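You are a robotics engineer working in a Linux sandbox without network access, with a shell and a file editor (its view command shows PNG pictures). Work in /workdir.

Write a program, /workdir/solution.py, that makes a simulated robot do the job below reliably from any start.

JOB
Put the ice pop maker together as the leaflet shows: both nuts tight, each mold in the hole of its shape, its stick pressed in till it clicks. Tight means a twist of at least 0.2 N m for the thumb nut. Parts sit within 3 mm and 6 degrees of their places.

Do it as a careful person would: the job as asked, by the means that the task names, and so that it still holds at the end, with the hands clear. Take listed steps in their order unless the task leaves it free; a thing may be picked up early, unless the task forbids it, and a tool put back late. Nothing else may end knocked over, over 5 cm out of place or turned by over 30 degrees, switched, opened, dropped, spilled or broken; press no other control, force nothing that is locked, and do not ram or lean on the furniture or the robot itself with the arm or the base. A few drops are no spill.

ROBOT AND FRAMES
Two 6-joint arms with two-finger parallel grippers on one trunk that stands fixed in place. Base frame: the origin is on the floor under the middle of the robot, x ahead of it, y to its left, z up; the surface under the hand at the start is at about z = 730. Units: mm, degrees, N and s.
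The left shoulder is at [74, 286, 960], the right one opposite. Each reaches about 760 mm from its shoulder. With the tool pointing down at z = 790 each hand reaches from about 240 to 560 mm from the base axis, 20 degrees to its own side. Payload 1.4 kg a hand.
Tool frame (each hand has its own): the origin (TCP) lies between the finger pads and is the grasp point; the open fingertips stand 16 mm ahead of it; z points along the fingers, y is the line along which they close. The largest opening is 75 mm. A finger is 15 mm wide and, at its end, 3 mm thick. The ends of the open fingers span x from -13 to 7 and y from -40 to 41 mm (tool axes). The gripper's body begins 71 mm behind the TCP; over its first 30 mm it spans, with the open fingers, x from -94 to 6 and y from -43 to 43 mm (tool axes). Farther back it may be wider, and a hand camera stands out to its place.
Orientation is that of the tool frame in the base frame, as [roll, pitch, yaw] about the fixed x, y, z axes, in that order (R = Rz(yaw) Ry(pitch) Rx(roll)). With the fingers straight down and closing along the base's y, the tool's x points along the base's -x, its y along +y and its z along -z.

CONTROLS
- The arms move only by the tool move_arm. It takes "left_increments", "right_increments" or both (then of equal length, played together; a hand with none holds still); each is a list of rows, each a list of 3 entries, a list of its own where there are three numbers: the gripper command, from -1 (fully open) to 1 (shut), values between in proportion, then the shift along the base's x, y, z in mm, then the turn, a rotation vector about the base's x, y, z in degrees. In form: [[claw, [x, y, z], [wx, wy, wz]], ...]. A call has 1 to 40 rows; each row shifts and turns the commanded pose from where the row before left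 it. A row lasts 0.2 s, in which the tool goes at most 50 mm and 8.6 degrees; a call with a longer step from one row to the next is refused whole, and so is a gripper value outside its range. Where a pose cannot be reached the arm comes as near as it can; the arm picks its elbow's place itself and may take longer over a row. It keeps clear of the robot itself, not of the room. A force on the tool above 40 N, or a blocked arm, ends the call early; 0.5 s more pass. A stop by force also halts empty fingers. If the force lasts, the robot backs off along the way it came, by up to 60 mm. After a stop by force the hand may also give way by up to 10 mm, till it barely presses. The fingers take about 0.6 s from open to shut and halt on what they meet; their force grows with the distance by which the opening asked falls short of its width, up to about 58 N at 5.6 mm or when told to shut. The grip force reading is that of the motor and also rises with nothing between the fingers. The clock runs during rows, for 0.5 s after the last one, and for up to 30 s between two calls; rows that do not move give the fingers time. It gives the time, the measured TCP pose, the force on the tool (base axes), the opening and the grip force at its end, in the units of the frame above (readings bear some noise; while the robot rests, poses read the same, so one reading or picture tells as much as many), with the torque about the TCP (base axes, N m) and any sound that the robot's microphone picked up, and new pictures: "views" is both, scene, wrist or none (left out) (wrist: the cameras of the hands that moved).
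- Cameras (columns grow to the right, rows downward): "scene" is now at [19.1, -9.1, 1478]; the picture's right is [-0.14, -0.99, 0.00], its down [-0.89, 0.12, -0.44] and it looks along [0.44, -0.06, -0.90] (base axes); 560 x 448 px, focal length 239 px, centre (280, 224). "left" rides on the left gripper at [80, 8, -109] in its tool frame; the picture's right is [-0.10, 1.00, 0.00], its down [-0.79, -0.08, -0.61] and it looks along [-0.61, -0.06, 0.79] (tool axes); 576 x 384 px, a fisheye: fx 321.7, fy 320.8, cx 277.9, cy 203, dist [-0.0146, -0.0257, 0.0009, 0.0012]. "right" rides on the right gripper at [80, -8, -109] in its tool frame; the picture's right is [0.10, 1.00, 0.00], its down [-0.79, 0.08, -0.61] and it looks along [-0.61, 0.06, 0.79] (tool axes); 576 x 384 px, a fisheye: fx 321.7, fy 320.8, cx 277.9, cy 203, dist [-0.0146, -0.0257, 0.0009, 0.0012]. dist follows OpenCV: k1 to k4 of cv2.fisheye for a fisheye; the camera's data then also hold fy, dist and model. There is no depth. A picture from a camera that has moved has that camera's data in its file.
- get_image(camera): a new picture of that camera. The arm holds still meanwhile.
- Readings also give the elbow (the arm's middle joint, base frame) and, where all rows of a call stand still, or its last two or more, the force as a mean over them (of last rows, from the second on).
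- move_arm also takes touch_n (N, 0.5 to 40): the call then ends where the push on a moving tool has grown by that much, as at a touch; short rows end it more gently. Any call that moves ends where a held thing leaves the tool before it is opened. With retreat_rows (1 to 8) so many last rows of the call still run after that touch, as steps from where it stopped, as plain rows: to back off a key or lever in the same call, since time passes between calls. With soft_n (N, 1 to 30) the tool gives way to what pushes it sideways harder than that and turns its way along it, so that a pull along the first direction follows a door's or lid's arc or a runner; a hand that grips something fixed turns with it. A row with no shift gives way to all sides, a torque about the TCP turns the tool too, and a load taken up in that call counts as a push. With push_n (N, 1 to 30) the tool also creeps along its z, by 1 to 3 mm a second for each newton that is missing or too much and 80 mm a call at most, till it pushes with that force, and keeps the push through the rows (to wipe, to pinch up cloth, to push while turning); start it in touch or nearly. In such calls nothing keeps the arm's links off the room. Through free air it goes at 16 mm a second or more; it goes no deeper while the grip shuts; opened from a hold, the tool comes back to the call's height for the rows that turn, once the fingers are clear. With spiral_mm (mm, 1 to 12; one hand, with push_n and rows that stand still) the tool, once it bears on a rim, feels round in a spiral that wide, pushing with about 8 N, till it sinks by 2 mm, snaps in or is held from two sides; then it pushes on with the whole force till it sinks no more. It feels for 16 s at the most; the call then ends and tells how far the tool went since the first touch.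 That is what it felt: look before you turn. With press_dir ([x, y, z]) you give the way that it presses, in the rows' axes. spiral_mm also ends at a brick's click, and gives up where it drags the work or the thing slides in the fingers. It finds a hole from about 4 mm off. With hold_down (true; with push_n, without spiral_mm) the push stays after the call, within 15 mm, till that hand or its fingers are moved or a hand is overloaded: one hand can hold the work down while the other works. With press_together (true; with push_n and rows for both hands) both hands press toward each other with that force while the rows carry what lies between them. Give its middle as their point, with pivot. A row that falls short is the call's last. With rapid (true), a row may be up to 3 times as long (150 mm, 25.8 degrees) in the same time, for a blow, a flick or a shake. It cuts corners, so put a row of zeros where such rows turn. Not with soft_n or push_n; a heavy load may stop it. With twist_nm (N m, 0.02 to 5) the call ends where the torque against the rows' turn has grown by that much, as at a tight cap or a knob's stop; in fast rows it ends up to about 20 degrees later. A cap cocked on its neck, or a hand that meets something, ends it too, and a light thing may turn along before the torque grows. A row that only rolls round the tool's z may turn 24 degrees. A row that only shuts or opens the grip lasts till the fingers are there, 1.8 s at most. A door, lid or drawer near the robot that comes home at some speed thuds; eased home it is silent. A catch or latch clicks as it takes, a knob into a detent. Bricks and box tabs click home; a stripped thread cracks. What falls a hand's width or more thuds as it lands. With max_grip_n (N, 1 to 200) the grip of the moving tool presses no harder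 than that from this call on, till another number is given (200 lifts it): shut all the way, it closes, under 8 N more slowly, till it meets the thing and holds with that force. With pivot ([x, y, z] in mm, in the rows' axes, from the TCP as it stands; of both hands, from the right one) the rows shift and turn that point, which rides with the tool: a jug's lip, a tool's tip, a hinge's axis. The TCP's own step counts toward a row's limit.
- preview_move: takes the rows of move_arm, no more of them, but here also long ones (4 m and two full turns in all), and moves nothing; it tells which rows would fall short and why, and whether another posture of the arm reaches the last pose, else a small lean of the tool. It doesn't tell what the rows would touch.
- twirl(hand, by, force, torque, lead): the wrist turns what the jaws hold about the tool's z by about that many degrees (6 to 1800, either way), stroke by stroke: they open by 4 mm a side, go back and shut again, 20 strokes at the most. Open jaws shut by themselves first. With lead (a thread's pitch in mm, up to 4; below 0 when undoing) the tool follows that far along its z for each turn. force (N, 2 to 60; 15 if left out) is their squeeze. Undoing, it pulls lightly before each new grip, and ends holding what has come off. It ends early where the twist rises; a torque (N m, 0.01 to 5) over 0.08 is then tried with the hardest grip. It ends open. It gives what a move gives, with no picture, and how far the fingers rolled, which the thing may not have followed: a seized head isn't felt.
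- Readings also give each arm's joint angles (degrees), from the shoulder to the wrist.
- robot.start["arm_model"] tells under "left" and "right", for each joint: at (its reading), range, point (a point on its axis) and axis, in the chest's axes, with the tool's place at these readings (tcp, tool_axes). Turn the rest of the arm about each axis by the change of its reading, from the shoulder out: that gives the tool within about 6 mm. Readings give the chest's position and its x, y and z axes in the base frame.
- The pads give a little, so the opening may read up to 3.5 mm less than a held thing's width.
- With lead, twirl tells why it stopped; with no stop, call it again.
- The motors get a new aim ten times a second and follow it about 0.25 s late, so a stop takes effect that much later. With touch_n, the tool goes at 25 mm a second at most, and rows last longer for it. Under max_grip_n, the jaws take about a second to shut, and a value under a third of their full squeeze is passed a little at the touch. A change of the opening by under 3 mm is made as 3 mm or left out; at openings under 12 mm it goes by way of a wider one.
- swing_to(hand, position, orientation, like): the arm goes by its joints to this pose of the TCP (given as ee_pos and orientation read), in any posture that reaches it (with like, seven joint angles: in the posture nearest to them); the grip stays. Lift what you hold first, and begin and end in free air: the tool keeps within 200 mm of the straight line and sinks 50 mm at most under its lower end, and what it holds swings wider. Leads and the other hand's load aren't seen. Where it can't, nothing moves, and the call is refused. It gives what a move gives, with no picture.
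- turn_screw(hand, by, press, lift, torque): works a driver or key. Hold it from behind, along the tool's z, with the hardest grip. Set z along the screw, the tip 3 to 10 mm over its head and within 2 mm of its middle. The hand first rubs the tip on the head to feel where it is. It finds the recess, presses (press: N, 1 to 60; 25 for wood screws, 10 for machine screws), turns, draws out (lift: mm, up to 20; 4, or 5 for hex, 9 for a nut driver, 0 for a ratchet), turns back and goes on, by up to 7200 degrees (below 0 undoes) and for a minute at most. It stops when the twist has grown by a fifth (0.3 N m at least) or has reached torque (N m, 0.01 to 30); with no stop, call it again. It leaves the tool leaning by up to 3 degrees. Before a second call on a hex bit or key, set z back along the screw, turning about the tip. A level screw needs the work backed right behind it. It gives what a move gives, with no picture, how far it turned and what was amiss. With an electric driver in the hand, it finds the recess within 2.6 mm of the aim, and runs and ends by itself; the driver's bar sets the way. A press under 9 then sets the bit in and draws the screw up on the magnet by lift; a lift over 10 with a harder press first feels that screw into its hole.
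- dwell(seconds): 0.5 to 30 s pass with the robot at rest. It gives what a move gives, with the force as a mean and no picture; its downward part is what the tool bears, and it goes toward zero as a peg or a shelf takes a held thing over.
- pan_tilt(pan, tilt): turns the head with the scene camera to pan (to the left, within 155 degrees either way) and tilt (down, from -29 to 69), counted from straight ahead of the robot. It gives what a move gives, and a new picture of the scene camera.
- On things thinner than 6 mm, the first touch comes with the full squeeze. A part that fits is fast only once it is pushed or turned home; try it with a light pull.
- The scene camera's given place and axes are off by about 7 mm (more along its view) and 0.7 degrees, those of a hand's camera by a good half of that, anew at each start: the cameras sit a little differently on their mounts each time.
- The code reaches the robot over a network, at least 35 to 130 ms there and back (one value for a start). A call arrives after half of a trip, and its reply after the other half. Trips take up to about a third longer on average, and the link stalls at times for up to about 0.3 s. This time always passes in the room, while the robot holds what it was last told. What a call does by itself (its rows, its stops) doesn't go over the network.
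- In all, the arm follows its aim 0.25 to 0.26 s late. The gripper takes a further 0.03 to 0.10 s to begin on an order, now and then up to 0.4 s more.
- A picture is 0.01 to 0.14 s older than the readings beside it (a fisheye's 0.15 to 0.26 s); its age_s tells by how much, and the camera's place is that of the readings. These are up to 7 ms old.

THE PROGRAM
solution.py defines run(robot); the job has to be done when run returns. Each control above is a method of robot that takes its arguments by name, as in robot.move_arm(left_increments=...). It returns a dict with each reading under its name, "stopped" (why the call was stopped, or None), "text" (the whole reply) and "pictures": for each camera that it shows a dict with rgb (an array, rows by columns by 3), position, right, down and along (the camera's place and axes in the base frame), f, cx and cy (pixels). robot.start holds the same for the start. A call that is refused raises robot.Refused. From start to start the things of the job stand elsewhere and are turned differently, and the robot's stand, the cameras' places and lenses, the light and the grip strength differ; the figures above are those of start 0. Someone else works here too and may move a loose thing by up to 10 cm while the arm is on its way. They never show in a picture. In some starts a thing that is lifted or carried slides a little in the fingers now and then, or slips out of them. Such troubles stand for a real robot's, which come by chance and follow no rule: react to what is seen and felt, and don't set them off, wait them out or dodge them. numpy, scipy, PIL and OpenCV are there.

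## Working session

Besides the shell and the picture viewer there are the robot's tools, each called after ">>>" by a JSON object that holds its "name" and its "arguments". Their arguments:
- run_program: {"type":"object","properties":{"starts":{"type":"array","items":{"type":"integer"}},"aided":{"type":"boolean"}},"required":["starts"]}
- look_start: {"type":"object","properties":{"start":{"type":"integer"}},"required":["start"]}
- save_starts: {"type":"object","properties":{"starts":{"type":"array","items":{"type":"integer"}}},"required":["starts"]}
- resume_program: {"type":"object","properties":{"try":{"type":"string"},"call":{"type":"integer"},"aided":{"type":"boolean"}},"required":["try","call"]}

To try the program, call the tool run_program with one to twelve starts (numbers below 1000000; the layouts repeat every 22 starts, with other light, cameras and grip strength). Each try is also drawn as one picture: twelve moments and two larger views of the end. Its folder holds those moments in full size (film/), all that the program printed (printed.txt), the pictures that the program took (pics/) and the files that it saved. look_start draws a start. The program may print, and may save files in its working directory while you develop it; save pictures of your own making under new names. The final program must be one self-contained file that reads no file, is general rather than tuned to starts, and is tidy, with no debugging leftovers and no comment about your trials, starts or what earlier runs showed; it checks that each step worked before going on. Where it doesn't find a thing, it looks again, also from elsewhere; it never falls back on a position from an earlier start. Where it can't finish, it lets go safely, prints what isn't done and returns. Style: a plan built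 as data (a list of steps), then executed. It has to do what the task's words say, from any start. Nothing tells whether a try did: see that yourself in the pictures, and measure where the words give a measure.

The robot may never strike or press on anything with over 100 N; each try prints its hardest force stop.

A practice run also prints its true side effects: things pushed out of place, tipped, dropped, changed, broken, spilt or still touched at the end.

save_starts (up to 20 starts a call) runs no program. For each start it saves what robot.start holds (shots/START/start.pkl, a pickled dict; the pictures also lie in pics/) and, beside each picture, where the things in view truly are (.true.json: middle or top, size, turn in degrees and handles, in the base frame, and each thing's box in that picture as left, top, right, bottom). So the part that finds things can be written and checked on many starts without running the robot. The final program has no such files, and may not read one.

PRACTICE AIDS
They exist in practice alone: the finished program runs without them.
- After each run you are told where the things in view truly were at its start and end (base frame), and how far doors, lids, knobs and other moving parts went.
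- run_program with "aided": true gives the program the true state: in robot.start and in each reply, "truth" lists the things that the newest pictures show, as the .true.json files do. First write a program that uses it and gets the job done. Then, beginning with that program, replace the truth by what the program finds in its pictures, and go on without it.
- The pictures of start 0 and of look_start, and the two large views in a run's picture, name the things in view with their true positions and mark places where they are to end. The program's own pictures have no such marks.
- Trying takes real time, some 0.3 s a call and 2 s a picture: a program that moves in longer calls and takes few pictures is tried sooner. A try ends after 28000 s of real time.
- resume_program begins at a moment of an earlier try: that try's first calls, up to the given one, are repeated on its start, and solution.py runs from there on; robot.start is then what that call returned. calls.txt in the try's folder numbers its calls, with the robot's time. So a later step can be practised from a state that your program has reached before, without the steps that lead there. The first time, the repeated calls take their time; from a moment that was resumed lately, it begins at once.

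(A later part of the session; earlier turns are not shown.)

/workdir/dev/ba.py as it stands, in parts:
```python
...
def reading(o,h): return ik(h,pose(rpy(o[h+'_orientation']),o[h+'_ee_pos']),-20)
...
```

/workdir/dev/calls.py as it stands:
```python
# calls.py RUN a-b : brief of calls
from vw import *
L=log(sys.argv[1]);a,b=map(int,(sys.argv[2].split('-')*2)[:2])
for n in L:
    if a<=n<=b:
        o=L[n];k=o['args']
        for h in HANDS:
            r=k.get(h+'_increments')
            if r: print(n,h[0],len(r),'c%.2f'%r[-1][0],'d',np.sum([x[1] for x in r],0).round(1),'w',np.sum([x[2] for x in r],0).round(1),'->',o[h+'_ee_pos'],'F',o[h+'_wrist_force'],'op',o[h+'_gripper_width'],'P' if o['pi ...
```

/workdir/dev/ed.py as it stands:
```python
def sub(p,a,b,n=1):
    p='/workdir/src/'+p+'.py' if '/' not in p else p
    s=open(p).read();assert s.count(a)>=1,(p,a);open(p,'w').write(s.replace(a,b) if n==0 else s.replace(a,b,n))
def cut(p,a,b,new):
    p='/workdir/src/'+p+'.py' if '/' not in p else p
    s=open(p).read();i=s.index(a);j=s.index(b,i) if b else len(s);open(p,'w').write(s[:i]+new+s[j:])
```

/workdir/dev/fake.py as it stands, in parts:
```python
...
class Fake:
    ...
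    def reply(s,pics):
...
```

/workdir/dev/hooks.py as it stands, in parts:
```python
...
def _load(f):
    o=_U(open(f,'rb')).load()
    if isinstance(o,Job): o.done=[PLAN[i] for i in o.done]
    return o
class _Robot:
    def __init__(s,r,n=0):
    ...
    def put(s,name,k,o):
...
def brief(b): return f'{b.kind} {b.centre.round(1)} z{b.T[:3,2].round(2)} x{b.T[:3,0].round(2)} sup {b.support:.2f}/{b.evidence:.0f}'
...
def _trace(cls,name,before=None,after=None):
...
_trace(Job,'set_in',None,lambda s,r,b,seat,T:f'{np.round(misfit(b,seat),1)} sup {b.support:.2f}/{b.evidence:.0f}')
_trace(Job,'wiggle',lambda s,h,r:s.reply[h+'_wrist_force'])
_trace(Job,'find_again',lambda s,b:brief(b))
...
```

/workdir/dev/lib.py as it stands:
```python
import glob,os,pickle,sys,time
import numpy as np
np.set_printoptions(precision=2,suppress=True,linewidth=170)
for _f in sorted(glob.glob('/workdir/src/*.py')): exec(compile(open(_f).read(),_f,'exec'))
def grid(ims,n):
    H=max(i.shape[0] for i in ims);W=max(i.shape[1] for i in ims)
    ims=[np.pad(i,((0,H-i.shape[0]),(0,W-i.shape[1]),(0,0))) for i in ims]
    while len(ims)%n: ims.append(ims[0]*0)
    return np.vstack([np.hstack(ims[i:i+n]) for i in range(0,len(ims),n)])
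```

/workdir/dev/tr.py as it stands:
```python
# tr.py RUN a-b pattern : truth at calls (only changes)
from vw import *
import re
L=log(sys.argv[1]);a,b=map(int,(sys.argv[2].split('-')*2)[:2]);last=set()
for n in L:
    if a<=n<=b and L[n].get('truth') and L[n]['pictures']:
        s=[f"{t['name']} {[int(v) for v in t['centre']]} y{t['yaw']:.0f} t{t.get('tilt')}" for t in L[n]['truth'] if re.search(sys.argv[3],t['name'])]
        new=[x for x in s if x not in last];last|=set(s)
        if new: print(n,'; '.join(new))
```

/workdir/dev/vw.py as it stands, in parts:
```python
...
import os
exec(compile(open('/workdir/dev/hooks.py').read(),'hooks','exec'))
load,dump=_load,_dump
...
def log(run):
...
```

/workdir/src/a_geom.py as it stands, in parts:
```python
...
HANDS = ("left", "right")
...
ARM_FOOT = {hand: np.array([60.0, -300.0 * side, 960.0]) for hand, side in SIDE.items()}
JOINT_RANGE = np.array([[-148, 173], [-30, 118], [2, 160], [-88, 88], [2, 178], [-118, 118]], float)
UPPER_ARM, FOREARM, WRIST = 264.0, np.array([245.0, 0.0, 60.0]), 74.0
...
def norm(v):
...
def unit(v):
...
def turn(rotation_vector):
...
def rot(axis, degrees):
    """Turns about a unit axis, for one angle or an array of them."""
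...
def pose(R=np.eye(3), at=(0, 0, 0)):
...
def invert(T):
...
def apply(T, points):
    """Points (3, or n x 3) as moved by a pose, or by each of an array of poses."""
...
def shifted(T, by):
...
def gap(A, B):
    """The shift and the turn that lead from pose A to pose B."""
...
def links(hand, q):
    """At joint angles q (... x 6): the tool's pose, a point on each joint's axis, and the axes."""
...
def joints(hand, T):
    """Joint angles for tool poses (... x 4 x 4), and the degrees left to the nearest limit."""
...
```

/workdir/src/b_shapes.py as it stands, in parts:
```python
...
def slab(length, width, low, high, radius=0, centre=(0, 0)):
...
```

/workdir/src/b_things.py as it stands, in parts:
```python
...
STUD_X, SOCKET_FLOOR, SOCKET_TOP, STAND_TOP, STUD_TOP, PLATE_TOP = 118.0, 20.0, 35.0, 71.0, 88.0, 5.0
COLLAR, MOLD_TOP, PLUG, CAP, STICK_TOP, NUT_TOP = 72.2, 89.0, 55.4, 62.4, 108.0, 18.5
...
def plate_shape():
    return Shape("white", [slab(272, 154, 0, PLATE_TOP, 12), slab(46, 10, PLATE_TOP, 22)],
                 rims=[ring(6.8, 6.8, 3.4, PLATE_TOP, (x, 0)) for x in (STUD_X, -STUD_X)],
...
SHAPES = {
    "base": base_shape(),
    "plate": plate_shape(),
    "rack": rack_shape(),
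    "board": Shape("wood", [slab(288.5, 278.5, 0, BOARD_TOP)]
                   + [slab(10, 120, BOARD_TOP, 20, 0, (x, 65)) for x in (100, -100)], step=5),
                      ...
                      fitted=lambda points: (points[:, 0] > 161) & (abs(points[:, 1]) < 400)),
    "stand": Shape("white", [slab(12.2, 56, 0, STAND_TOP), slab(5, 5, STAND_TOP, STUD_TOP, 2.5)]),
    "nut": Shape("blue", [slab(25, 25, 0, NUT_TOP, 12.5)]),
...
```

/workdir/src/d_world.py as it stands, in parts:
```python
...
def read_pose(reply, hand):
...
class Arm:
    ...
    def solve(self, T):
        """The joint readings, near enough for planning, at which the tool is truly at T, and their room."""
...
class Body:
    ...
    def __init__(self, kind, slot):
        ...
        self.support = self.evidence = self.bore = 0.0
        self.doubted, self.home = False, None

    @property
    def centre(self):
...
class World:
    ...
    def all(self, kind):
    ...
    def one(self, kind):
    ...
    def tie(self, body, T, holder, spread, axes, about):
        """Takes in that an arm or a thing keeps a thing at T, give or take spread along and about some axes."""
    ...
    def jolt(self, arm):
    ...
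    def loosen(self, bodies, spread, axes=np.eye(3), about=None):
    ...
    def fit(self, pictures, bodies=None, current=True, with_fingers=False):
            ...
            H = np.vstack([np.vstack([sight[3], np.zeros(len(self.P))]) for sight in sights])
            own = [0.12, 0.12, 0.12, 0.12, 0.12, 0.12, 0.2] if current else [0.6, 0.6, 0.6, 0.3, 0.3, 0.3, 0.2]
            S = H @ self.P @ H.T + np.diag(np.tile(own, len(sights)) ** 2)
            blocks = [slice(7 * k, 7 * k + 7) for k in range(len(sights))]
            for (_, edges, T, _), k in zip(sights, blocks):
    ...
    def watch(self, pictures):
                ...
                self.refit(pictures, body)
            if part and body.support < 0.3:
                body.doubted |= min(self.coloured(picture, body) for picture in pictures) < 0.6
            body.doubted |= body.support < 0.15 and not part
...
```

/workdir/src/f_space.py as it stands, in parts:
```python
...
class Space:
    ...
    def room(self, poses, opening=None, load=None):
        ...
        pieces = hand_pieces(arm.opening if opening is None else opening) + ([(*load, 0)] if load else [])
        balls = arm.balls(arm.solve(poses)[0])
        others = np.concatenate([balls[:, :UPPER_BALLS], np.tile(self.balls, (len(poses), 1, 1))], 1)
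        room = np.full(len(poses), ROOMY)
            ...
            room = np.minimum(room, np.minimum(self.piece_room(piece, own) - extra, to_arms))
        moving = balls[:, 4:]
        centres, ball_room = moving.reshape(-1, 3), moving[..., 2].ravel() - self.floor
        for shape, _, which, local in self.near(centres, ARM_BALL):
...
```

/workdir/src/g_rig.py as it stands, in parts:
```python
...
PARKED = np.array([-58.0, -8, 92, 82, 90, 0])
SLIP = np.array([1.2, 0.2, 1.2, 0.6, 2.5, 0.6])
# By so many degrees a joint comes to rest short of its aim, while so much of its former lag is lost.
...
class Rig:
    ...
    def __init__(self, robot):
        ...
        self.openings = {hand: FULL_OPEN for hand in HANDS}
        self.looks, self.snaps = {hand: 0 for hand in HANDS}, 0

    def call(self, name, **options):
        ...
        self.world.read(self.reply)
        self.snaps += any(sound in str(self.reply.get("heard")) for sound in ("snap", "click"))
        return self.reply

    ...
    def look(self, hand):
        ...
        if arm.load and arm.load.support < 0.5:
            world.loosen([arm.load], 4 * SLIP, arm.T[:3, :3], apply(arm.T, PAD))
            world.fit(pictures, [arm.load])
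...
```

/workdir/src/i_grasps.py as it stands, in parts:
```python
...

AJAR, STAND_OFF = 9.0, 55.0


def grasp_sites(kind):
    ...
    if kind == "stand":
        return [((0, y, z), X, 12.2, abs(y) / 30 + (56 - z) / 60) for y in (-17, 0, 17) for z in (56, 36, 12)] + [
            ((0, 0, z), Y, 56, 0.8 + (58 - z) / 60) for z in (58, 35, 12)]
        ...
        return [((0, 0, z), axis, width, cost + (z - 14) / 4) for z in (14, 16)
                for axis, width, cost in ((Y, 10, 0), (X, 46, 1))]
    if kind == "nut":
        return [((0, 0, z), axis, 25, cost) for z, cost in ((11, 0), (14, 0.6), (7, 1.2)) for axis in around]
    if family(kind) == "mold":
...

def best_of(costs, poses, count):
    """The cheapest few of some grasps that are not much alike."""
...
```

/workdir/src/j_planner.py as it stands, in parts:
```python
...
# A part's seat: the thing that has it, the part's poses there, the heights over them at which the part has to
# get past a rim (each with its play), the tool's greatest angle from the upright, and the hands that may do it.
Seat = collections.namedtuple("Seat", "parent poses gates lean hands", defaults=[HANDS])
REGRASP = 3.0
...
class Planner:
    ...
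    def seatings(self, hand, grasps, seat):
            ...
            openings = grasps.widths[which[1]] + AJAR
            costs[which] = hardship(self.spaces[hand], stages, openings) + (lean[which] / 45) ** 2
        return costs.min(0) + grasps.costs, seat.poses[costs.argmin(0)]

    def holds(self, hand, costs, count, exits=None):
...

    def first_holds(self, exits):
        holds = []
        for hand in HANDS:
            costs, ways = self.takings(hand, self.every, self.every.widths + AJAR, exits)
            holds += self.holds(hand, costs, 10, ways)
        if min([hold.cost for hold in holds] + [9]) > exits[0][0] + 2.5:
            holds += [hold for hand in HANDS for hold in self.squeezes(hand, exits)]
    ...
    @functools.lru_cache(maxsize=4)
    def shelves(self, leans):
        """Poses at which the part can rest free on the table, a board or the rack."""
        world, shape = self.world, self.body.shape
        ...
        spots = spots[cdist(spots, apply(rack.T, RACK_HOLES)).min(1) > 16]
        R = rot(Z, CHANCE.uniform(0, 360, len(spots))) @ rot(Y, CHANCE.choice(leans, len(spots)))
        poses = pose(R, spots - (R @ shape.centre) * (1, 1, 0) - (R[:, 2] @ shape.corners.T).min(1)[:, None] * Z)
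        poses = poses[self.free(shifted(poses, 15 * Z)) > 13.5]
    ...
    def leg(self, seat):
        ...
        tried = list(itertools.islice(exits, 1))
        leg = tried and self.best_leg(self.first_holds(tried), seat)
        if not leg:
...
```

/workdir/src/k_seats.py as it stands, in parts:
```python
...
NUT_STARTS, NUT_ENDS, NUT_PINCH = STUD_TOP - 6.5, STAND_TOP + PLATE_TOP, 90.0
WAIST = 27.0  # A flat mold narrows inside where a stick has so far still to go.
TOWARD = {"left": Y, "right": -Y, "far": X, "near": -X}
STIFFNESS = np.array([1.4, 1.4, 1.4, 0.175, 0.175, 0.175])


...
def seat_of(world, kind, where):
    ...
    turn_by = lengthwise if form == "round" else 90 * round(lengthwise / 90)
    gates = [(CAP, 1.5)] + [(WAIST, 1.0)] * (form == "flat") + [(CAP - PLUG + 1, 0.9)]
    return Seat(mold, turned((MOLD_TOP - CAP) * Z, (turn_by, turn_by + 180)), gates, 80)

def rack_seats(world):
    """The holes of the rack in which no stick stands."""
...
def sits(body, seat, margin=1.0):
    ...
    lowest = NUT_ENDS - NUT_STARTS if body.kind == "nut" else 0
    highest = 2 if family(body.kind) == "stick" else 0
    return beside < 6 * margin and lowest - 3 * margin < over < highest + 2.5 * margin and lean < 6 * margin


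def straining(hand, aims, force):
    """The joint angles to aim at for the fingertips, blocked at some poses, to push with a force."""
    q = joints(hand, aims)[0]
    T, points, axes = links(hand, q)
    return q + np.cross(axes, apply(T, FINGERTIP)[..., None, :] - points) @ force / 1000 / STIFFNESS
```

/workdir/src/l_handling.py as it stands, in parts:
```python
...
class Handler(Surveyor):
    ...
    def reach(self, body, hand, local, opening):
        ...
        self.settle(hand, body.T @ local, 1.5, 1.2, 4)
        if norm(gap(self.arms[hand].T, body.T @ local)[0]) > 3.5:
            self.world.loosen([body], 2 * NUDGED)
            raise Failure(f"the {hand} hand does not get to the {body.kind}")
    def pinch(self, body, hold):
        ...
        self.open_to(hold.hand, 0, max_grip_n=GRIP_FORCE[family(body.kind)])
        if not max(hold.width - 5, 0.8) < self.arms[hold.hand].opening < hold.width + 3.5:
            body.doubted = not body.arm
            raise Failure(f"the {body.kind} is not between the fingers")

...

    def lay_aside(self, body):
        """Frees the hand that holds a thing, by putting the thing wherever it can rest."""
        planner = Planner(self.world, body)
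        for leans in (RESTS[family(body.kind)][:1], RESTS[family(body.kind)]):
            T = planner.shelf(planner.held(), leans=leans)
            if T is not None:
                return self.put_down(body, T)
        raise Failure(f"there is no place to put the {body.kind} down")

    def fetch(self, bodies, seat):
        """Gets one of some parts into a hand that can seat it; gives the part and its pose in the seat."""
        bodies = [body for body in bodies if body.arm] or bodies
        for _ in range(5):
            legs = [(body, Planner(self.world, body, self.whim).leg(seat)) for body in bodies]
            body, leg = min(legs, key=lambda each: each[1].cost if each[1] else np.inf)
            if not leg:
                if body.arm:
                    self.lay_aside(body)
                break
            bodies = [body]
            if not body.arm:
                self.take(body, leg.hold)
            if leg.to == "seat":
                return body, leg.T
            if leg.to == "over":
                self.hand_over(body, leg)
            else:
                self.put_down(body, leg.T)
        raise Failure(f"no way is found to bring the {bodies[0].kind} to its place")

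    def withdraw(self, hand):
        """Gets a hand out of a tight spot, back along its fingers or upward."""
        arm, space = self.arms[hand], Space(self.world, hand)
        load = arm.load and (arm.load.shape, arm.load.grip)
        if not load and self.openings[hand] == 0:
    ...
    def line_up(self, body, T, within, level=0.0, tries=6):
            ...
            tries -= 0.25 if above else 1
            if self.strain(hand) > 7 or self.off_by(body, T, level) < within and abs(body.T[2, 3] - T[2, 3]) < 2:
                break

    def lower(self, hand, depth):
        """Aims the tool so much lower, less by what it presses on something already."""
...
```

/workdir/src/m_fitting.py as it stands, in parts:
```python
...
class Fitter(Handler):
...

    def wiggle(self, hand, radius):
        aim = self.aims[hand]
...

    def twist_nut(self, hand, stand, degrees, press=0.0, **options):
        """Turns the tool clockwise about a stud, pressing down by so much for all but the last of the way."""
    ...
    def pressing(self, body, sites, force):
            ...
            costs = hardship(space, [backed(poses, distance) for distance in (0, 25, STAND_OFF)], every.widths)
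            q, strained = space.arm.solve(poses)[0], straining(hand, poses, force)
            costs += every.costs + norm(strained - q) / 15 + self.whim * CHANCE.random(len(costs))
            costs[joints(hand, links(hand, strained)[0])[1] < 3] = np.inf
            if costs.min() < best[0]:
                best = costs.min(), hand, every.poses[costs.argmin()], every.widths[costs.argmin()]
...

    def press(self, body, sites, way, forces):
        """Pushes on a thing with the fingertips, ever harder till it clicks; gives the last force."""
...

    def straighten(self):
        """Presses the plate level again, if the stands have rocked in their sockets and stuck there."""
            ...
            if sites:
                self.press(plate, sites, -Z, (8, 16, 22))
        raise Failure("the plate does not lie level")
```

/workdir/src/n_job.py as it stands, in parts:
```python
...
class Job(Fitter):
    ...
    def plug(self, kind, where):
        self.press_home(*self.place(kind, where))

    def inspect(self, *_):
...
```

```bash
cd /workdir/dev; ls worlds; cat t35.py; echo ------; cat t47.py; ls ../runs/026*/w | grep job
```

```text
0.pkl
1.pkl
10.pkl
11.pkl
14.pkl
2.pkl
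3.pkl
4.pkl
5.pkl
6.pkl
7.pkl
8.pkl
9.pkl
pre0.pkl
pre3.pkl
pre4.pkl
pre6.pkl
pre8.pkl
pre9.pkl
# offline: redo collect on the logged survey pictures
from vw import *
import json
class J(Surveyor):
    def __init__(s,w): s.world=w;s.arms=w.arms
for s in sys.argv[1:]:
    run=f'00[789]_start{s}';L=log(run);w=None;pics=[];t=time.time();k=0
    for n in sorted(L):
        if w is None: w=World(L[n]);j=J(w)
        w.read({**L[0],**cur,**L[n]}) if n else None
        cur={**(cur if n else {}),**{a:b for a,b in L[n].items() if a!='pictures'}}
        if n and L[n]['pictures']:
            (h,p),=L[n]['pictures'].items();pic=w.picture(h,decoded(p));pics.append(pic)
            if h=='scene': j.overview=lambda:pic;j.find_furniture()
            else: w.fit([pic],with_fingers=sum(p.name==h for p in pics)<5);w.watch([pic])
    dump((w,pics),f"worlds/pre{s}.pkl");j.collect(pics,*j.box()) if not os.environ.get("PRE") else 0
    print(s,'%.0fs'%(time.time()-t),'missing',j.missing(),'doubt',[b.kind for b in w.bodies if b.doubted],'rack %.2f'%w.one('rack').support,[(b.kind[:3]+b.kind[-3:],round(float(b.support),2),round(b.evidence)) for b in w.bodies if b.kind in('stand','nut') or b.kind in PARTS and b.support<.6],[(round(b.bore,1),b.T[:3,2].round(1)) for b in w.all('nut')])
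    dump(w,f'/workdir/dev/worlds/{s}.pkl')
------
from vw import *
class J(Surveyor):
    def __init__(s,w): s.world=w;s.arms=w.arms
def test(tag,w,p):
    pic=w.picture('scene',p);j=J(w);j.overview=lambda:pic
    try: j.find_furniture()
    except Failure as f: print(tag,f);return
    b=w.one('base').T[:3,3]
    print(tag,*[f"{(w.one(k).T[:3,3]-b-o)[:2].round()} {w.one(k).support:.2f}" for k,o in (('rack',(-50,-305,0)),('board',(-50,310,0)),('plate',(-50,375,0)))])
for f in sorted(glob.glob('/workdir/runs/*')):
    run=os.path.basename(f)
    if run[:3] not in ('007','008','009','020') and int(run[:3])<21 or not os.path.exists(f+'/log.pkl'): continue
    L=log(run)
    if 0 not in L: continue
    w=World(L[0]);cur=dict(L[0])
    for n in sorted(L):
        cur.update(L[n]);w.read(cur)
        if n and 'scene' in L[n]['pictures']: test(run,w,decoded(L[n]['pictures']['scene']));break
for n in range(12,24):
    o=pickle.load(open(f'/workdir/shots/{n}/start.pkl','rb'));test(n,World(o),o['pictures']['scene'])
job0.pkl
job26.pkl
job0.pkl
job26.pkl
job0.pkl
job34.pkl
job0.pkl
job26.pkl
job0.pkl
job26.pkl
job0.pkl
job26.pkl
job0.pkl
job34.pkl
```

```bash
cd /workdir/dev; python3 - <<'E'
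from ed import *
sub('a_geom','[-30, 118], [2, 160]','[-55, 118], [2, 173]')
sub('f_space','''        balls = arm.balls(arm.solve(poses)[0])
        others =''','''        q = arm.solve(poses)[0]
        balls, close = arm.balls(q), np.flatnonzero(poses[:, 0, 3] < 330)
        others =''')
sub('f_space','''        moving = balls[:, 4:]
''','''            if len(close):  # The arm's controller keeps clear of the platform by the readings, not by the truth.
                own = (links(arm.hand, q)[0] @ local)[close]
                room[close] = np.minimum(room[close], separation(piece, SHAPES["platform"], own) - 2 - extra)
        moving = balls[:, 4:]
''')
sub('i_grasps','''        return [((0, 0, z), axis, 25, cost) for z, cost in ((11, 0), (14, 0.6), (7, 1.2)) for axis in around]''',
'''        return [((0, 0, z), axis, 25, cost) for z, cost in ((11, 0), (14, 0.6), (7, 1.2)) for axis in around]''')
sub('j_planner','''    def first_holds(self, exits):
        holds = []
        for hand in HANDS:
            costs, ways = self.takings(hand, self.every, self.every.widths + AJAR, exits)
            holds += self.holds(hand, costs, 10, ways)
''','''    def first_holds(self, exits, seat=None):
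        """The best holds for taking the part, and the best of those that suit the seat as well."""
        holds, every = [], self.every
        for hand in HANDS:
            costs, ways = self.takings(hand, every, every.widths + AJAR, exits)
            holds += self.holds(hand, costs, 10, ways)
            i = np.flatnonzero(np.isfinite(costs))
            if seat and len(i):
                both = costs[i] + self.seatings(hand, every[i], seat)[0]
                holds += [Hold(hand, every.poses[k], every.widths[k], costs[k], ways[k])
                          for k in i[best_of(both, every.poses[i], 1)]]
''')
sub('j_planner','self.best_leg(self.first_holds(tried), seat)','self.best_leg(self.first_holds(tried, seat), seat)',0)
E
sed -n '/def best_leg/,$p' ../src/j_planner.py | head -14
python3 - <<'E'
from vw import *
import shutil
for s in (12,13,16,17,18,19,20):
    dump(load(sorted(glob.glob(f'../runs/026_start{s}/w/job[1-9]*.pkl'))[0]).world,f'worlds/{s}.pkl')
dump(load('../runs/021_start21/w/job26.pkl').world,'worlds/21.pkl')
f=sorted(glob.glob('../runs/021_start15/w/job[23][0-9].pkl'));print(f);dump(load(f[0]).world,'worlds/15.pkl')
for s in range(22):
    w=load(f'worlds/{s}.pkl');print(s,len(w.bodies),end='; ')
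E
```

```text
    def best_leg(self, firsts, seat):
        cost, leg = np.inf, None
        for hand in seat.hands:
            own = [hold for hold in firsts if hold.hand == hand]
            if own:
                grasps = Grasps(np.array([hold.T for hold in own]), *zip(*(hold[2:4] for hold in own)))
                costs, poses = self.seatings(hand, grasps, seat)
                if costs.min() < cost:
                    cost = costs.min()
                    leg = Leg(cost, own[costs.argmin()], "seat", poses[costs.argmin()])
        if not firsts or cost < min(hold.cost for hold in firsts) + REGRASP:
            return leg
        for total, holds, how in sorted(self.chains(firsts, seat), key=lambda chain: chain[0])[:40]:
            if total > cost:
['../runs/021_start15/w/job26.pkl', '../runs/021_start15/w/job38.pkl']
0 22; 1 22; 2 22; 3 22; 4 22; 5 22; 6 22; 7 20; 8 22; 9 22; 10 20; 11 20; 12 22; 13 22; 14 22; 15 22; 16 22; 17 22; 18 22; 19 22; 20 22; 21 22; 
```

```bash
cd /workdir/dev; cat fake.py; grep -l "fake" t*.py; python3 - <<'E'
from vw import *
for s in (7,10,11):
    w=load(f'worlds/{s}.pkl');print(s,[b.kind for b in w.bodies])
E
```

```text
# a kinematic stand-in for the robot, for dry runs of motion code (pictures are those of the start)
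from vw import *
class Fake:
    class Refused(Exception): pass
    def __init__(s,n):
        s.start=pickle.load(open(f'/workdir/shots/{n}/start.pkl','rb'));s.o=dict(s.start);s.T={h:read_pose(s.o,h) for h in HANDS};s.rows=0
    def reply(s,pics):
        for h in HANDS: s.o[h+'_ee_pos']=s.T[h][:3,3].tolist();s.o[h+'_orientation']=Rotation.from_matrix(s.T[h][:3,:3]).as_euler('xyz',degrees=True).tolist()
        P={}
        for h in pics:
            p=dict(s.start['pictures'][h])
            if h!='scene':
                C=s.T[h]@invert(read_pose(s.start,h))@Picture(h,p).T;p.update(position=C[:3,3],right=C[:3,0],down=C[:3,1],along=C[:3,2],rgb=p['rgb']*0+90)
            P[h]=p
        return dict(s.o,pictures=P,stopped=None,time=s.rows*.2)
    def pan_tilt(s,**k): return s.reply(['scene'])
    def move_arm(s,views=None,**k):
        hs=[h for h in HANDS if h+'_increments' in k]
        for h in hs:
            for c,d,w in k[h+'_increments']:
                assert norm(d)<=50 and norm(w)<=8.6,(d,w)
                s.T[h]=pose(turn(w)@s.T[h][:3,:3],s.T[h][:3,3]+d);s.rows+=1;assert joints(h,s.T[h])[1]>-1,joints(h,s.T[h]);s.o[h+'_gripper_width']=(1-c)*37.5
        return s.reply(hs if views else [])
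__all__=[k for k in globals() if k[:2]!='__']
t21.py
7 ['platform', 'base', 'rack', 'board', 'plate', 'leaflet', 'round mold', 'round mold', 'square mold', 'square mold', 'flat mold', 'flat mold', 'nut', 'nut', 'round stick', 'round stick', 'square stick', 'square stick', 'flat stick', 'flat stick']
10 ['platform', 'base', 'rack', 'board', 'plate', 'leaflet', 'round mold', 'round mold', 'square mold', 'square mold', 'flat mold', 'flat mold', 'nut', 'nut', 'round stick', 'round stick', 'square stick', 'square stick', 'flat stick', 'flat stick']
11 ['platform', 'base', 'rack', 'board', 'plate', 'leaflet', 'round mold', 'round mold', 'square mold', 'square mold', 'flat mold', 'flat mold', 'nut', 'nut', 'round stick', 'round stick', 'square stick', 'square stick', 'flat stick', 'flat stick']
```

```bash
cd /workdir/dev; (python3 t35.py 7 10 & python3 t35.py 11; wait) 2>&1 | cut -c1-300
```

```text
11 61s missing [] doubt [] rack 0.66 [('staand', 0.77, 462), ('staand', 0.73, 260), ('nutnut', 0.84, 212), ('nutnut', 0.83, 177)] [(np.float64(3.9), array([0., 0., 1.])), (np.float64(3.9), array([-0.3,  0. ,  0.9]))]
7 52s missing [] doubt [] rack 0.66 [('staand', 0.71, 284), ('staand', 0.77, 285), ('nutnut', 0.87, 116), ('nutnut', 0.86, 92)] [(np.float64(2.1), array([ 0., -0.,  1.])), (np.float64(2.0), array([ 0.1, -0. ,  1. ]))]
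10 37s missing [] doubt [] rack 0.63 [('staand', 0.75, 261), ('staand', 0.78, 238), ('nutnut', 0.88, 141), ('nutnut', 0.86, 112)] [(np.float64(3.4), array([-0., -0.,  1.])), (np.float64(2.4), array([0., 0., 1.]))]
```

```bash
cd /workdir/dev; cat > t56.py <<'E'
from vw import *
for run in sys.argv[1:]:
    L=log(run);aims={h:read_pose(L[0],h) for h in HANDS};dn=[];up=[]
    for n in sorted(L)[1:]:
        o=L[n]
        for h in HANDS:
            rows=o['args'].get(h+'_increments')
            if not rows: continue
            z0=aims[h][2,3]
            for c,d,w in rows: aims[h]=pose(turn(w)@aims[h][:3,:3],aims[h][:3,3]+d)
            R=read_pose(o,h)
            if o['stopped'] or any('out of reach' in k for k in o): aims[h]=R
            dz=aims[h][2,3]-z0
            if dz<-14 and len(rows)>4 and norm(np.array(o[h+'_wrist_force']))<2.5: dn.append(R[2,3]-aims[h][2,3])
            if dz>14: up.append(R[2,3]-aims[h][2,3])
    print(run,'down',np.percentile(dn,[1,10,50,90,99]).round(1),'up',np.percentile(up,[10,50,90]).round(1))
E
python3 t56.py 021_start0 021_start3 021_start9 021_start15 021_start21
```

```text
021_start0 down [-7.1 -0.7  0.9  2.9  3.7] up [-6.  -1.8  1.5]
021_start3 down [-3.4 -0.3  2.9  5.1  5.8] up [-5.4 -1.7  3.2]
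021_start9 down [-1.2 -0.4  1.2  3.1  5.7] up [-6.5 -1.8  2.2]
021_start15 down [-4.9 -2.   1.   3.7  5.7] up [-5.1 -1.6  1.9]
021_start21 down [-0.   0.9  2.2  2.8  3. ] up [-6.3 -3.2  0.3]
```

```bash
cd /workdir/dev; python3 calls.py 021_start0 182-192 | cut -c1-200; grep -h heard ../runs/021_*/out.txt | cut -c1-80; grep -n -B12 'finds no free way' ../runs/021_start0/out.txt | grep -v ' low ' | cut -c1-170 | head -30; grep -B6 -A6 'flat mold is not between' ../runs/021_start15/out.txt | cut -c1-170;  grep -B4 -A4 'square mold is not where' ../runs/021_start15/out.txt | cut -c1-170
```

```text
182 r 18 c0.02 d [-254.2 -322.2  160.6] w [  -2.6   -8.5 -101.1] -> [187.3, -501.9, 1062.1] F [0.2, -2.2, 1.5] op 36.5   
183 l 32 c-0.04 d [  45.3 -775.  -251.5] w [ -25.9   -7.5 -138.3] -> [231.3, -272.1, 812.0] F [-1.0, 5.2, -0.5] op 39.5   
184 l 1 c-0.04 d [0. 0. 0.] w [0. 0. 0.] -> [231.3, -272.9, 812.2] F [-1.3, 1.4, -0.1] op 39.5 P  
185 l 4 c-0.04 d [  1.1 -16.8 -19.7] w [ 0.4 -0.6  0.1] -> [232.1, -292.0, 793.3] F [-2.3, 8.0, 0.8] op 39.5   
186 l 2 c-0.04 d [ 5.4 -0.2 -5.5] w [0.5 0.1 0.5] -> [235.4, -293.5, 787.0] F [-1.2, 3.0, 0.1] op 39.5   
187 l 7 c-0.04 d [  4.7 -14.8 -20.1] w [-0.4  0.6  0.2] -> [241.5, -307.7, 767.9] F [-1.4, 3.0, 0.9] op 39.5   
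188 l 2 c-0.04 d [-5.1 -3.6  4.9] w [-0.8 -0.2 -0.5] -> [239.1, -309.2, 768.1] F [1.2, -2.5, -0.3] op 39.5   
189 l 2 c-0.04 d [-1.5 -1.7  3. ] w [-0.3 -0.2 -0.3] -> [237.5, -309.9, 768.3] F [1.0, -0.8, -1.0] op 39.5   
190 l 2 c-0.04 d [ 0.4 -1.1  2. ] w [-0.3 -0.3 -0.2] -> [237.2, -311.9, 770.5] F [1.1, -2.8, 0.1] op 39.5   
191 l 2 c-0.04 d [ 3.4  3.  -0.3] w [0.5 0.1 0.3] -> [238.4, -309.4, 770.1] F [0.9, -2.1, -0.7] op 39.5   
192 l 9 c-0.04 d [ 3.3 -0.4 53.7] w [-0.5 -0.1  0.1] -> [240.9, -311.4, 827.1] F [1.8, -6.7, -1.3] op 39.5   
  [572] heard: snap [[5.1, 1.4, 19.8]]
  [614] heard: snap [[4.5, 1.1, 17.7]]
  [799] heard: snap [[6.3, 1.1, 28.2]]
  [845] heard: snap [[5.9, 1.1, 27.0]]
  [713] heard: snap [[7.5, 1.0, 26.4]]
  [752] heard: snap [[3.7, -0.3, 23.6]]
  [633] heard: snap [[3.4, -0.1, 20.9]]
  [684] heard: snap [[4.7, 1.5, 18.1]]
116-== [479] t=1018.0 cpu=156 place near flat mold #0
117-  [479] pinch flat mold at [479. 146. 782.] left w26 z87 t30 c0.1 exit [ 0.  0. 25.]
118-  [487] pinch -> opening 25.4
119-  [490] take -> sup 0.66/133 off plan [-1.6 -0.7 -0.   0.6 -0.2 -0.3]
120-  [490] insert t30
121-  [504] insert -> [0.5 0.8 0.4]
122-  [508] set_in -> [ 0.2 -0.   0.3] sup 0.83/123
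123-== [508] t=1061.3 cpu=158 plug far round stick #0
124-  [508] pinch round stick at [ 243. -389.  760.] right w44 z64 t5 c4.0 askew exit [ 0.  0. 45.]
125-  [517] pinch -> opening 42.4
126-  [521] take -> sup 0.83/126 off plan [  1.4 -15.    0.3  11.5  -0.8  21.6]
127-  [521] hand_over [396.  66. 928.]
128:plug far round stick, attempt 1: the right hand finds no free way
--
272-While recovering: there is no place to put the flat stick down
273-While recovering: there is no place to put the flat stick down
274-While recovering: there is no place to put the flat stick down
275-While recovering: there is no place to put the flat stick down
276-== [995] t=2063.3 cpu=308 plug far flat stick #6
277-plug far flat stick, attempt 7: there is no place to put the flat stick down
278-While recovering: there is no place to put the flat stick down
279-While recovering: there is no place to put the flat stick down
280-While recovering: there is no place to put the flat stick down
281-While recovering: there is no place to put the flat stick down
282-== [995] t=2063.3 cpu=310 plug near round stick #0
283-  [995] pinch round stick at [ 396. -399.  762.] right w44 z64 t3 c5.8 askew exit [  4. -14.  59.]
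284:plug near round stick, attempt 1: the right hand finds no free way
  [679] take -> sup 0.70/145 off plan [ 2.5  1.6  0.9 -1.   0.7 -0.2]
  [679] insert t16
  [693] insert -> [ 0.6 -0.3  0.3]
  [697] set_in -> [0.4 0.2 0. ] sup 0.84/165
== [697] t=1380.5 cpu=102 place near flat mold #0
  [697] pinch flat mold at [481. 109. 783.] right w26 z87 t30 c1.3 exit [ 0.  0. 25.]
place near flat mold, attempt 1: the flat mold is not between the fingers
  [707] find_again flat mold [480.8 109.2 782.7] z[0. 0. 1.] x[-1.  0. -0.] sup 0.77/160
  [711] low ['flat mold 0.70/120?']
  [713] low ['flat mold 0.72/152?']
  [715] low ['flat mold 0.80/155?']
  [718] low ['flat mold 0.76/100?']
  [720] low ['flat mold 0.75/88?']
== [172] t=328.8 cpu=51 place top plate #0
  [172] pinch plate at [391. 219. 761.] left w46 z16 t45 c3.1 exit [ 0.  0. 75.]
  [179] pinch -> opening 47.5
  [184] low ['square mold 0.18/29?', 'square stick 0.33/27']
place top plate, attempt 1: the square mold is not where it was
  [185] find_again square mold [390.8  46.8 782.9] z[-0.  0.  1.] x[-0.  1. -0.] sup 0.18/29
  [189] low ['square mold 0.43/26?']
  [191] low ['square mold 0.53/29?']
  [193] low ['square mold 0.60/9?']
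```

```bash
cd /workdir/dev; python3 calls.py 021_start15 698-707 | cut -c1-200; grep -h 'pinch -> opening' -B1 ../runs/021_*/out.txt | grep -v '^--' | paste - - | sed 's/.*pinch \([a-z ]*\) at.* \(w[0-9]* z[0-9]*\) .*opening/\1 \2/' | sort | awk '{k=$0; sub(/ [^ ]*$/,"",k); a[k]=a[k]" "$NF} END{for(k in a) print k":"a[k]}' | sort | cut -c1-150; python3 tr.py 021_start15 690-712 'flat mold'
```

```text
698 r 11 c-0.31 d [ 75.7 268.3 -11.9] w [  2.3 -13.9  -2.6] -> [442.6, 107.6, 890.6] F [-4.0, -6.1, -1.2] op 49.4   
699 r 1 c-0.31 d [0. 0. 0.] w [0. 0. 0.] -> [442.7, 107.9, 890.8] F [-0.8, -2.9, -0.9] op 49.4 P  
700 r 4 c-0.31 d [ 13.7  -2.6 -24.1] w [-0.1  0.8 -1.3] -> [454.7, 105.6, 866.3] F [-1.5, -0.5, 0.2] op 49.4   
701 r 2 c-0.31 d [ 1.6 -2.  -6.1] w [-0.3  0.8  0.3] -> [457.1, 104.5, 859.9] F [-1.8, -1.6, -0.2] op 49.4   
702 r 7 c-0.31 d [ 14.4   1.9 -21.4] w [ 0.6 -0.4  0.4] -> [471.2, 106.0, 838.8] F [-1.6, -2.0, 0.7] op 49.4   
703 r 2 c-0.31 d [-0.8  3.   0.6] w [ 0.3 -0.4 -0.1] -> [470.5, 109.2, 839.8] F [1.5, 2.4, -1.0] op 49.4   
704 r 2 c1.00 d [0. 0. 0.] w [0. 0. 0.] -> [471.2, 109.1, 837.8] F [-0.1, -0.1, 0.2] op 33.1   
705 r 1 c1.00 d [-0.4 -0.2  0.6] w [-0.3 -0.5  0.8] -> [470.8, 109.2, 838.3] F [3.2, 4.0, 1.7] op 33.1   
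706 r 2 c-0.26 d [0. 0. 0.] w [0. 0. 0.] -> [470.8, 109.0, 838.3] F [0.9, 0.3, 0.3] op 47.1   
707 r 8 c-0.26 d [ 0.7 -5.6 47. ] w [-0.4  0.4 -0.3] -> [471.5, 105.2, 885.4] F [-0.8, 0.1, -0.3] op 47.1   
base w21 z32: 20.5 20.5 20.6 20.6 20.7 20.7 20.7
flat mold w26 z87: 25.2 25.2 25.2 25.4 25.5 25.5 25.5 25.5
flat stick w10 z40: 9.1
flat stick w11 z82: 11.1 11.2
flat stick w11 z91: 11.4
flat stick w21 z98: 21.0
nut w25 z11: 25.2 25.5 25.5 25.8 25.8 25.8 25.8 26.2 26.2
nut w25 z14: 25.4 25.5 25.8 25.8 26.2
plate w10 z16: 11.5 11.5 11.6
plate w46 z16: 47.5 47.5
round mold w40 z87: 38.0 38.1 38.1 38.2 38.4 38.8 38.8 38.8
round stick w11 z82: 11.0 11.2 11.2
round stick w21 z98: 21.4
round stick w44 z64: 42.4
square mold w36 z87: 35.0 35.0 35.3 35.3 35.3 35.4 35.5
square mold w36 z90: 35.3
square stick w11 z82: 11.0 11.1 11.2
square stick w21 z98: 21.1
stand w12 z56: 11.0 11.0 11.0 11.0 11.1 11.1 11.2 11.2 11.2 11.2 11.2 11.4 11.4
697 flat mold [480, 100, 782] y0 t0; flat mold [467, -94, 797] y94 t0
```

```bash
cd /workdir/dev; python3 - <<'E'
from ed import *
# ---- estimate
sub('b_things','slab(46, 10, PLATE_TOP, 22)','slab(47, 11, PLATE_TOP, 22.5)')
sub('b_things','slab(12.2, 56, 0, STAND_TOP)','slab(12.1, 56, 0, STAND_TOP)')
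sub('i_grasps','X, 12.2, abs(y)','X, 12, abs(y)')
sub('i_grasps','((Y, 10, 0), (X, 46, 1))','((Y, 12, 0), (X, 48, 1))')
sub('d_world','''            own = [0.12, 0.12, 0.12, 0.12, 0.12, 0.12, 0.2] if current else [0.6, 0.6, 0.6, 0.3, 0.3, 0.3, 0.2]
            S = H @ self.P @ H.T + np.diag(np.tile(own, len(sights)) ** 2)
''','''            own = [0.12] * 6 if current else [0.6, 0.6, 0.6, 0.3, 0.3, 0.3]
            noise = np.ravel([own + [0.7 if body and body.arm else 0.2] for body, *_ in sights])
            S = H @ self.P @ H.T + np.diag(noise ** 2)
''')
sub('d_world','''        self.doubted, self.home = False, None
''','''        self.doubted, self.clicked, self.home = False, False, None
''')
sub('d_world','''            if part and body.support < 0.3:
''','''            if part and body.support < 0.3 and (body.evidence > 45 or body.arm):
''')
sub('g_rig','SLIP = np.array([1.2, 0.2, 1.2, 0.6, 2.5, 0.6])','SLIP = np.array([0.8, 0.2, 0.8, 0.6, 2.0, 0.6])')
sub('g_rig','world.loosen([arm.load], 4 * SLIP,','world.loosen([arm.load], 5 * SLIP,')
sub('g_rig','''        self.looks, self.snaps = {hand: 0 for hand in HANDS}, 0
''','''        self.looks = {hand: 0 for hand in HANDS}
''')
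sub('g_rig','''        self.snaps += any(sound in str(self.reply.get("heard")) for sound in ("snap", "click"))
''','''        if any(sound in str(self.reply.get("heard")) for sound in ("snap", "click")):
            for stick, arm in itertools.product(self.world.all("stick"), self.arms.values()):
                stick.clicked |= norm(apply(stick.T, 80 * Z) - arm.T[:3, 3]) < 35
''')
# ---- seats
sub('j_planner','''# get past a rim (each with its play), the tool's greatest angle from the upright, and the hands that may do it.
Seat = collections.namedtuple("Seat", "parent poses gates lean hands", defaults=[HANDS])''',
'''# get past a rim (each with its play), the tool's greatest angle from the upright, the hands that may do it,
# and the force that it takes.
Seat = collections.namedtuple("Seat", "parent poses gates lean hands force", defaults=[HANDS, 0])''')
sub('j_planner','''            costs[which] = hardship(self.spaces[hand], stages, openings) + (lean[which] / 45) ** 2
''','''            costs[which] = hardship(self.spaces[hand], stages, openings) + (lean[which] / 45) ** 2
            costs[which] += yielding(hand, poses, -seat.force * Z) if seat.force else 0
''')
sub('k_seats','''WAIST = 27.0  # A flat mold narrows inside where a stick has so far still to go.
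''','''WAIST = 42.0  # A flat mold grips the blade of a stick that has less than so far still to go.
''')
sub('k_seats','''STIFFNESS = np.array([1.4, 1.4, 1.4, 0.175, 0.175, 0.175])
''','')
cut('k_seats','''    gates = [(CAP, 1.5)] + [(WAIST''','''def rack_seats''','''    poses = turned((MOLD_TOP - CAP) * Z, (turn_by, turn_by + 180))
    if form == "flat":
        return Seat(mold, poses, [(CAP, 1.5)], 80, force=22)
    return Seat(mold, poses, [(CAP, 1.5), (CAP - PLUG + 1, 0.9)], 80)


''')
sub('k_seats','''    highest = 2 if family(body.kind) == "stick" else 0
''','''    highest = WAIST if seat.force else 2 if family(body.kind) == "stick" else 0
''')
cut('k_seats','''

def straining''',None,'')
sub('i_grasps','''AJAR, STAND_OFF = 9.0, 55.0
''','''AJAR, STAND_OFF = 9.0, 55.0
STIFFNESS = np.array([1.4, 1.4, 1.4, 0.175, 0.175, 0.175])  # Of the joints, in N m a degree.
''')
sub('i_grasps','''def best_of(''','''def straining(hand, aims, force):
    """The joint angles to aim at for the fingertips, blocked at some poses, to push with a force."""
    q = joints(hand, aims)[0]
    T, points, axes = links(hand, q)
    return q + np.cross(axes, apply(T, FINGERTIP)[..., None, :] - points) @ force / 1000 / STIFFNESS


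def yielding(hand, poses, force):
    """The cost of pushing with a force at each of some poses, by how far the joints give; infinite if too far."""
    strained = straining(hand, poses, force)
    return np.where(joints(hand, links(hand, strained)[0])[1] > 3, norm(strained - joints(hand, poses)[0]) / 15, np.inf)


def best_of(''')
# ---- shelves
sub('j_planner','''    def shelves(self, leans):
        """Poses at which the part can rest free on the table, a board or the rack."""''','''    def shelves(self, leans):
        """Poses at which the part can rest free on the table, a board or the rack; without leans, as it is held."""''')
sub('j_planner','''        R = rot(Z, CHANCE.uniform(0, 360, len(spots))) @ rot(Y, CHANCE.choice(leans, len(spots)))
''','''        R = rot(Y, CHANCE.choice(leans, len(spots))) @ rot(Z, 90 * CHANCE.integers(4, size=len(spots))) if leans else 0
        R = rot(Z, CHANCE.uniform(0, 360, len(spots))) @ (R if leans else self.body.T[:3, :3])
''')
# ---- handling
sub('l_handling','''[0]) > 3.5:
            self.world.loosen''','''[0]) > 5:
            self.world.loosen''')
sub('l_handling','''        if not max(hold.width - 5, 0.8) < self.arms[hold.hand].opening < hold.width + 3.5:
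            body.doubted = not body.arm
''','''        opening = self.arms[hold.hand].opening
        if not max(hold.width - 5, 0.8) < opening < hold.width + 3.5:
            self.world.loosen([body], 2 * NUDGED)
            body.doubted = opening < 0.8 and not body.arm
''')
cut('l_handling','''    def lay_aside''','''    def withdraw''','''    def lay_aside(self, body):
        """Frees the hand that holds a thing, by putting the thing wherever it can rest."""
        planner, rests = Planner(self.world, body), RESTS[family(body.kind)]
        for leans in (rests[:1], rests, ()):
            T = planner.shelf(planner.held(), leans=leans)
            if T is not None:
                return self.put_down(body, T)
        raise Failure(f"there is no place to put the {body.kind} down")

    def fetch(self, bodies, seat):
        """Gets one of some parts into a hand that can seat it; gives the part and its pose in the seat."""
        for load in [arm.load for arm in self.arms.values() if arm.load and arm.load not in bodies]:
            self.lay_aside(load)
        bodies = [body for body in bodies if body.arm] or bodies
        for _ in range(7):
            legs = [(body, Planner(self.world, body, self.whim).leg(seat)) for body in bodies]
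            body, leg = min(legs, key=lambda each: each[1].cost if each[1] else np.inf)
            if not leg:
                break
            bodies = [body]
            if not body.arm:
                self.take(body, leg.hold)
                shift, rotation = gap(leg.hold.T, invert(body.grip))
                if norm(shift) > 6 or norm(rotation) > 10:
                    continue
            if leg.to == "seat":
                return body, leg.T
            if leg.to == "over":
                self.hand_over(body, leg)
            else:
                self.put_down(body, leg.T)
        raise Failure(f"no way is found to bring the {bodies[0].kind} to its place")

''')
sub('l_handling','''            if self.strain(hand) > 7 or''','''            if self.strain(hand) > 9 or''')
sub('l_handling','''    def lower(self, hand, depth):''','''    def sink(self, body, T, ease):
        """Lowers a held thing to T by short steps, unless it meets something and the strain grows beyond ease."""
        hand = body.arm.hand
        for _ in range(5):
            above = body.T[2, 3] - T[2, 3]
            if above > 1.5 and self.strain(hand) < ease:
                self.slide(hand, shifted(T, max(above - 7, 0) * Z) @ invert(body.grip), pace=2.5)

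    def lower(self, hand, depth):''')
# ---- fitting
cut('m_fitting','''    def wiggle''','''    def twist_nut''','''    def feel_for(self, body, height):
        """Circles ever wider with a held thing that bears on a rim, until its middle sinks below a height."""
        hand = body.arm.hand
        aim, circle = self.aims[hand], rot(Z, range(0, 360, 30)) @ X
        for radius in (4, 5.5, 7, 8.5, 10):
            self.steer(hand, [shifted(aim, radius * way) for way in circle], 8, 8, 0)
            if body.centre[2] < height:
                break
        self.steer(hand, [aim], 8, 8)

    def insert(self, body, seat, T):
        """Lowers a held part into its seat, past each rim on the way, and keeps hold of it."""
        hand = body.arm.hand

        def over(height):
            return shifted(seat.parent.T @ T, height * Z)

        def level(height):
            return apply(over(height), body.shape.centre)[2]

        self.travel(hand, over(seat.gates[0][0] + 14) @ invert(body.grip))
        for gate, play in seat.gates:
            past, deep = gate - min(gate / 2, 7), gate - min(gate + 1, 12)
            for attempt in range(6):
                if attempt or body.centre[2] > level(gate + 20):
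                    self.line_up(body, over(gate + 9), 2)
                self.check_hold(body)
                astray = CHANCE.normal(size=3) * (1, 1, 0) * 0.4 * attempt
                self.line_up(body, shifted(over(gate + 3), astray), play, seat.gates[0][0] - gate)
                ease = self.strain(hand) + 4
                self.sink(body, shifted(over(deep), astray), ease)
                if body.centre[2] > level(past):
                    self.feel_for(body, level(gate - 3))
                    self.sink(body, shifted(body.T, (level(deep) - body.centre[2]) * Z), ease)
                if body.centre[2] < level(past):
                    break
                self.world.jolt(body.arm)
                self.world.loosen([seat.parent], SEATED)
                self.world.loosen([body], 2 * SLIP, body.arm.T[:3, :3], apply(body.arm.T, PAD))
                self.lower(hand, -10)
            else:
                raise Failure(f"the {body.kind} does not go in")
        if seat.force:
            self.line_up(body, over(WAIST + 4), 2)
            return self.wedge(body, seat, over)
        if gate > 25:
            self.line_up(body, over(6), 2, tries=1)
        self.sink(body, shifted(body.T, (level(-4) - body.centre[2]) * Z), ease)
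        if body.centre[2] > level(4) and family(body.kind) != "stick":
            self.feel_for(body, level(3))

    def inward(self, stick):
        """The way to push on a stick: down, and a little toward the plate's middle lest the assembly tip."""
        plate = self.world.one("plate")
        return unit(-0.18 * plate.T[:3, 1] * np.sign(apply(invert(plate.T), stick.centre)[1]) - Z)

    def drive(self, body, hand, way, depth, forces):
        """Pushes the tool down by a depth, harder while it is held up, unless a thing clicks; gives the last force."""
        arm, start, touch = self.arms[hand], self.aims[hand], self.arms[hand].reading[:3, 3]
        gone, stage = 0.0, 0
        for _ in range(50):
            force = forces[stage]
            aim = links(hand, straining(hand, shifted(start, -(gone + 4) * Z), force * way))[0]
            through, way_gone = self.steer(hand, [aim], 7, 2, 2), touch - arm.reading[:3, 3]
            stage = max(stage + int(way_gone[2] < gone + 2.5) - int(way_gone[2] > gone + 6), 0)
            gone = way_gone[2]
            if body.clicked or not through or gone > depth or stage == len(forces) or norm(way_gone[:2]) > 12:
                break
        self.steer(hand, [shifted(start, -gone * Z)], 20, 5)
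        self.world.jolt(arm)
        self.world.shake()
        return force

    def wedge(self, stick, seat, over):
        """Pushes a held stick into a mold that grips its blade, with a look before and another on the way."""
        hand = stick.arm.hand
        for goal in (11, -8):
            self.look(hand)
            height = misfit(stick, seat)[1]
            if not stick.clicked:
                self.line_up(stick, over(min(height, WAIST)), 1.0, CAP, 3)
                self.drive(stick, hand, self.inward(stick), height - goal, np.arange(0, seat.force + 1, 2))

    def set_in(self, body, seat, T):
        """Puts a held part into its seat, lets go of it and makes sure that it sits there."""
        world, hand = self.world, body.arm.hand
        self.insert(body, seat, T)
        self.lower(hand, 0)
        self.let_go(hand)
        world.loosen([body], np.array([1.5, 1.5, 2.5, 1.5, 1.5, 1.5]))
        world.shake(0.5)
        self.look(hand)
        self.expect_no_surprise()
        if not sits(body, seat, 2 if seat.parent.kind == "rack" else 1):
            raise Failure(f"the {body.kind} does not sit in its place")
        if family(body.kind) != "stick":
            T = seat.parent.T @ T
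            world.tie(body, T, seat.parent, SEATED, T[:3, :3], T[:3, 3])

    def lay_aside(self, body):
        """Frees the hand that holds a thing; a stick goes into the rack if it can."""
        for seat in rack_seats(self.world) if family(body.kind) == "stick" and not body.doubted else ():
            leg = Planner(self.world, body).leg(seat)
            if leg and leg.to == "seat":
                return self.set_in(body, seat, leg.T)
        return super().lay_aside(body)

''')
sub('m_fitting','''            q, strained = space.arm.solve(poses)[0], straining(hand, poses, force)
            costs += every.costs + norm(strained - q) / 15 + self.whim * CHANCE.random(len(costs))
            costs[joints(hand, links(hand, strained)[0])[1] < 3] = np.inf
''','''            costs += every.costs + yielding(hand, poses, force) + self.whim * CHANCE.random(len(costs))
''')
cut('m_fitting','''    def press(self''','''    def straighten''','''    def press(self, body, sites, way, depth, forces):
        """Pushes on a thing with the fingertips; gives the last force."""
        hand, local, opening = self.pressing(body, sites, forces[-1] * way)
        self.reach(body, hand, shifted(local, 4 * Z), opening)
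        self.lower(hand, 4)
        force = self.drive(body, hand, way, depth, forces)
        self.slide(hand, backed(self.arms[hand].T, STAND_OFF), pace=8)
        self.world.shake(1.5)
        if family(body.kind) == "stick":
            seated = body.T[2, 3] - (depth - 14) * body.clicked
            self.world.put(body, shifted(body.T, (seated - body.T[2, 3]) * Z), np.array([1, 1, 2 + depth / 9, 1, 1, 1]))
        self.look(hand)
        return force

    def press_home(self, stick, seat):
        """Pushes on a stick's cap at both sides of the handle until it clicks."""
        sites, height = [((CAP + 4) * Z, X, 27, 0), ((CAP + 4) * Z, Y, 17, 1)], misfit(stick, seat)[1]
        forces = (6, 12, 17, 21, 25, 29, 33, 37) if height < 8 else (*range(0, 20, 2), 22, 26, 30, 34)
        force = self.press(stick, sites, self.inward(stick), height + 14, forces)
        if not stick.clicked and (misfit(stick, seat)[1] > 0.8 or force < 29):
            raise Failure(f"the {stick.kind} does not click")

''')
sub('m_fitting','self.press(plate, sites, -Z, (8, 16, 22))','self.press(plate, sites, -Z, 20, (8, 16, 22))')
sub('n_job','''        self.press_home(*self.place(kind, where))
''','''        stick, seat = self.place(kind, where)
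        if not stick.clicked:
            self.press_home(stick, seat)
''')
sub('/workdir/dev/hooks.py',"_trace(Job,'wiggle',lambda s,h,r:s.reply[h+'_wrist_force'])","_trace(Job,'feel_for',None,lambda s,r,b,z:f'{b.centre[2]-z:.1f} {s.reply[b.arm.hand+\"_wrist_force\"]}')\n_trace(Job,'drive',None,lambda s,r,b,h,w,d,f:f'{b.kind} depth {d:.0f} force {r} clicked {b.clicked}')\n_trace(Job,'lay_aside',lambda s,b:brief(b))")
sub('/workdir/dev/hooks.py',"    if isinstance(o,Job): o.done=[PLAN[i] for i in o.done]","    if isinstance(o,Job): o.done=[PLAN[i] for i in o.done]\n    for w in (o,getattr(o,'world',0),o[0] if isinstance(o,tuple) else 0):\n        for b in getattr(w,'bodies',()): b.__dict__.setdefault('clicked',False)")
E
grep -n "snaps" ../src/*.py hooks.py
```

```text
(no output)
```

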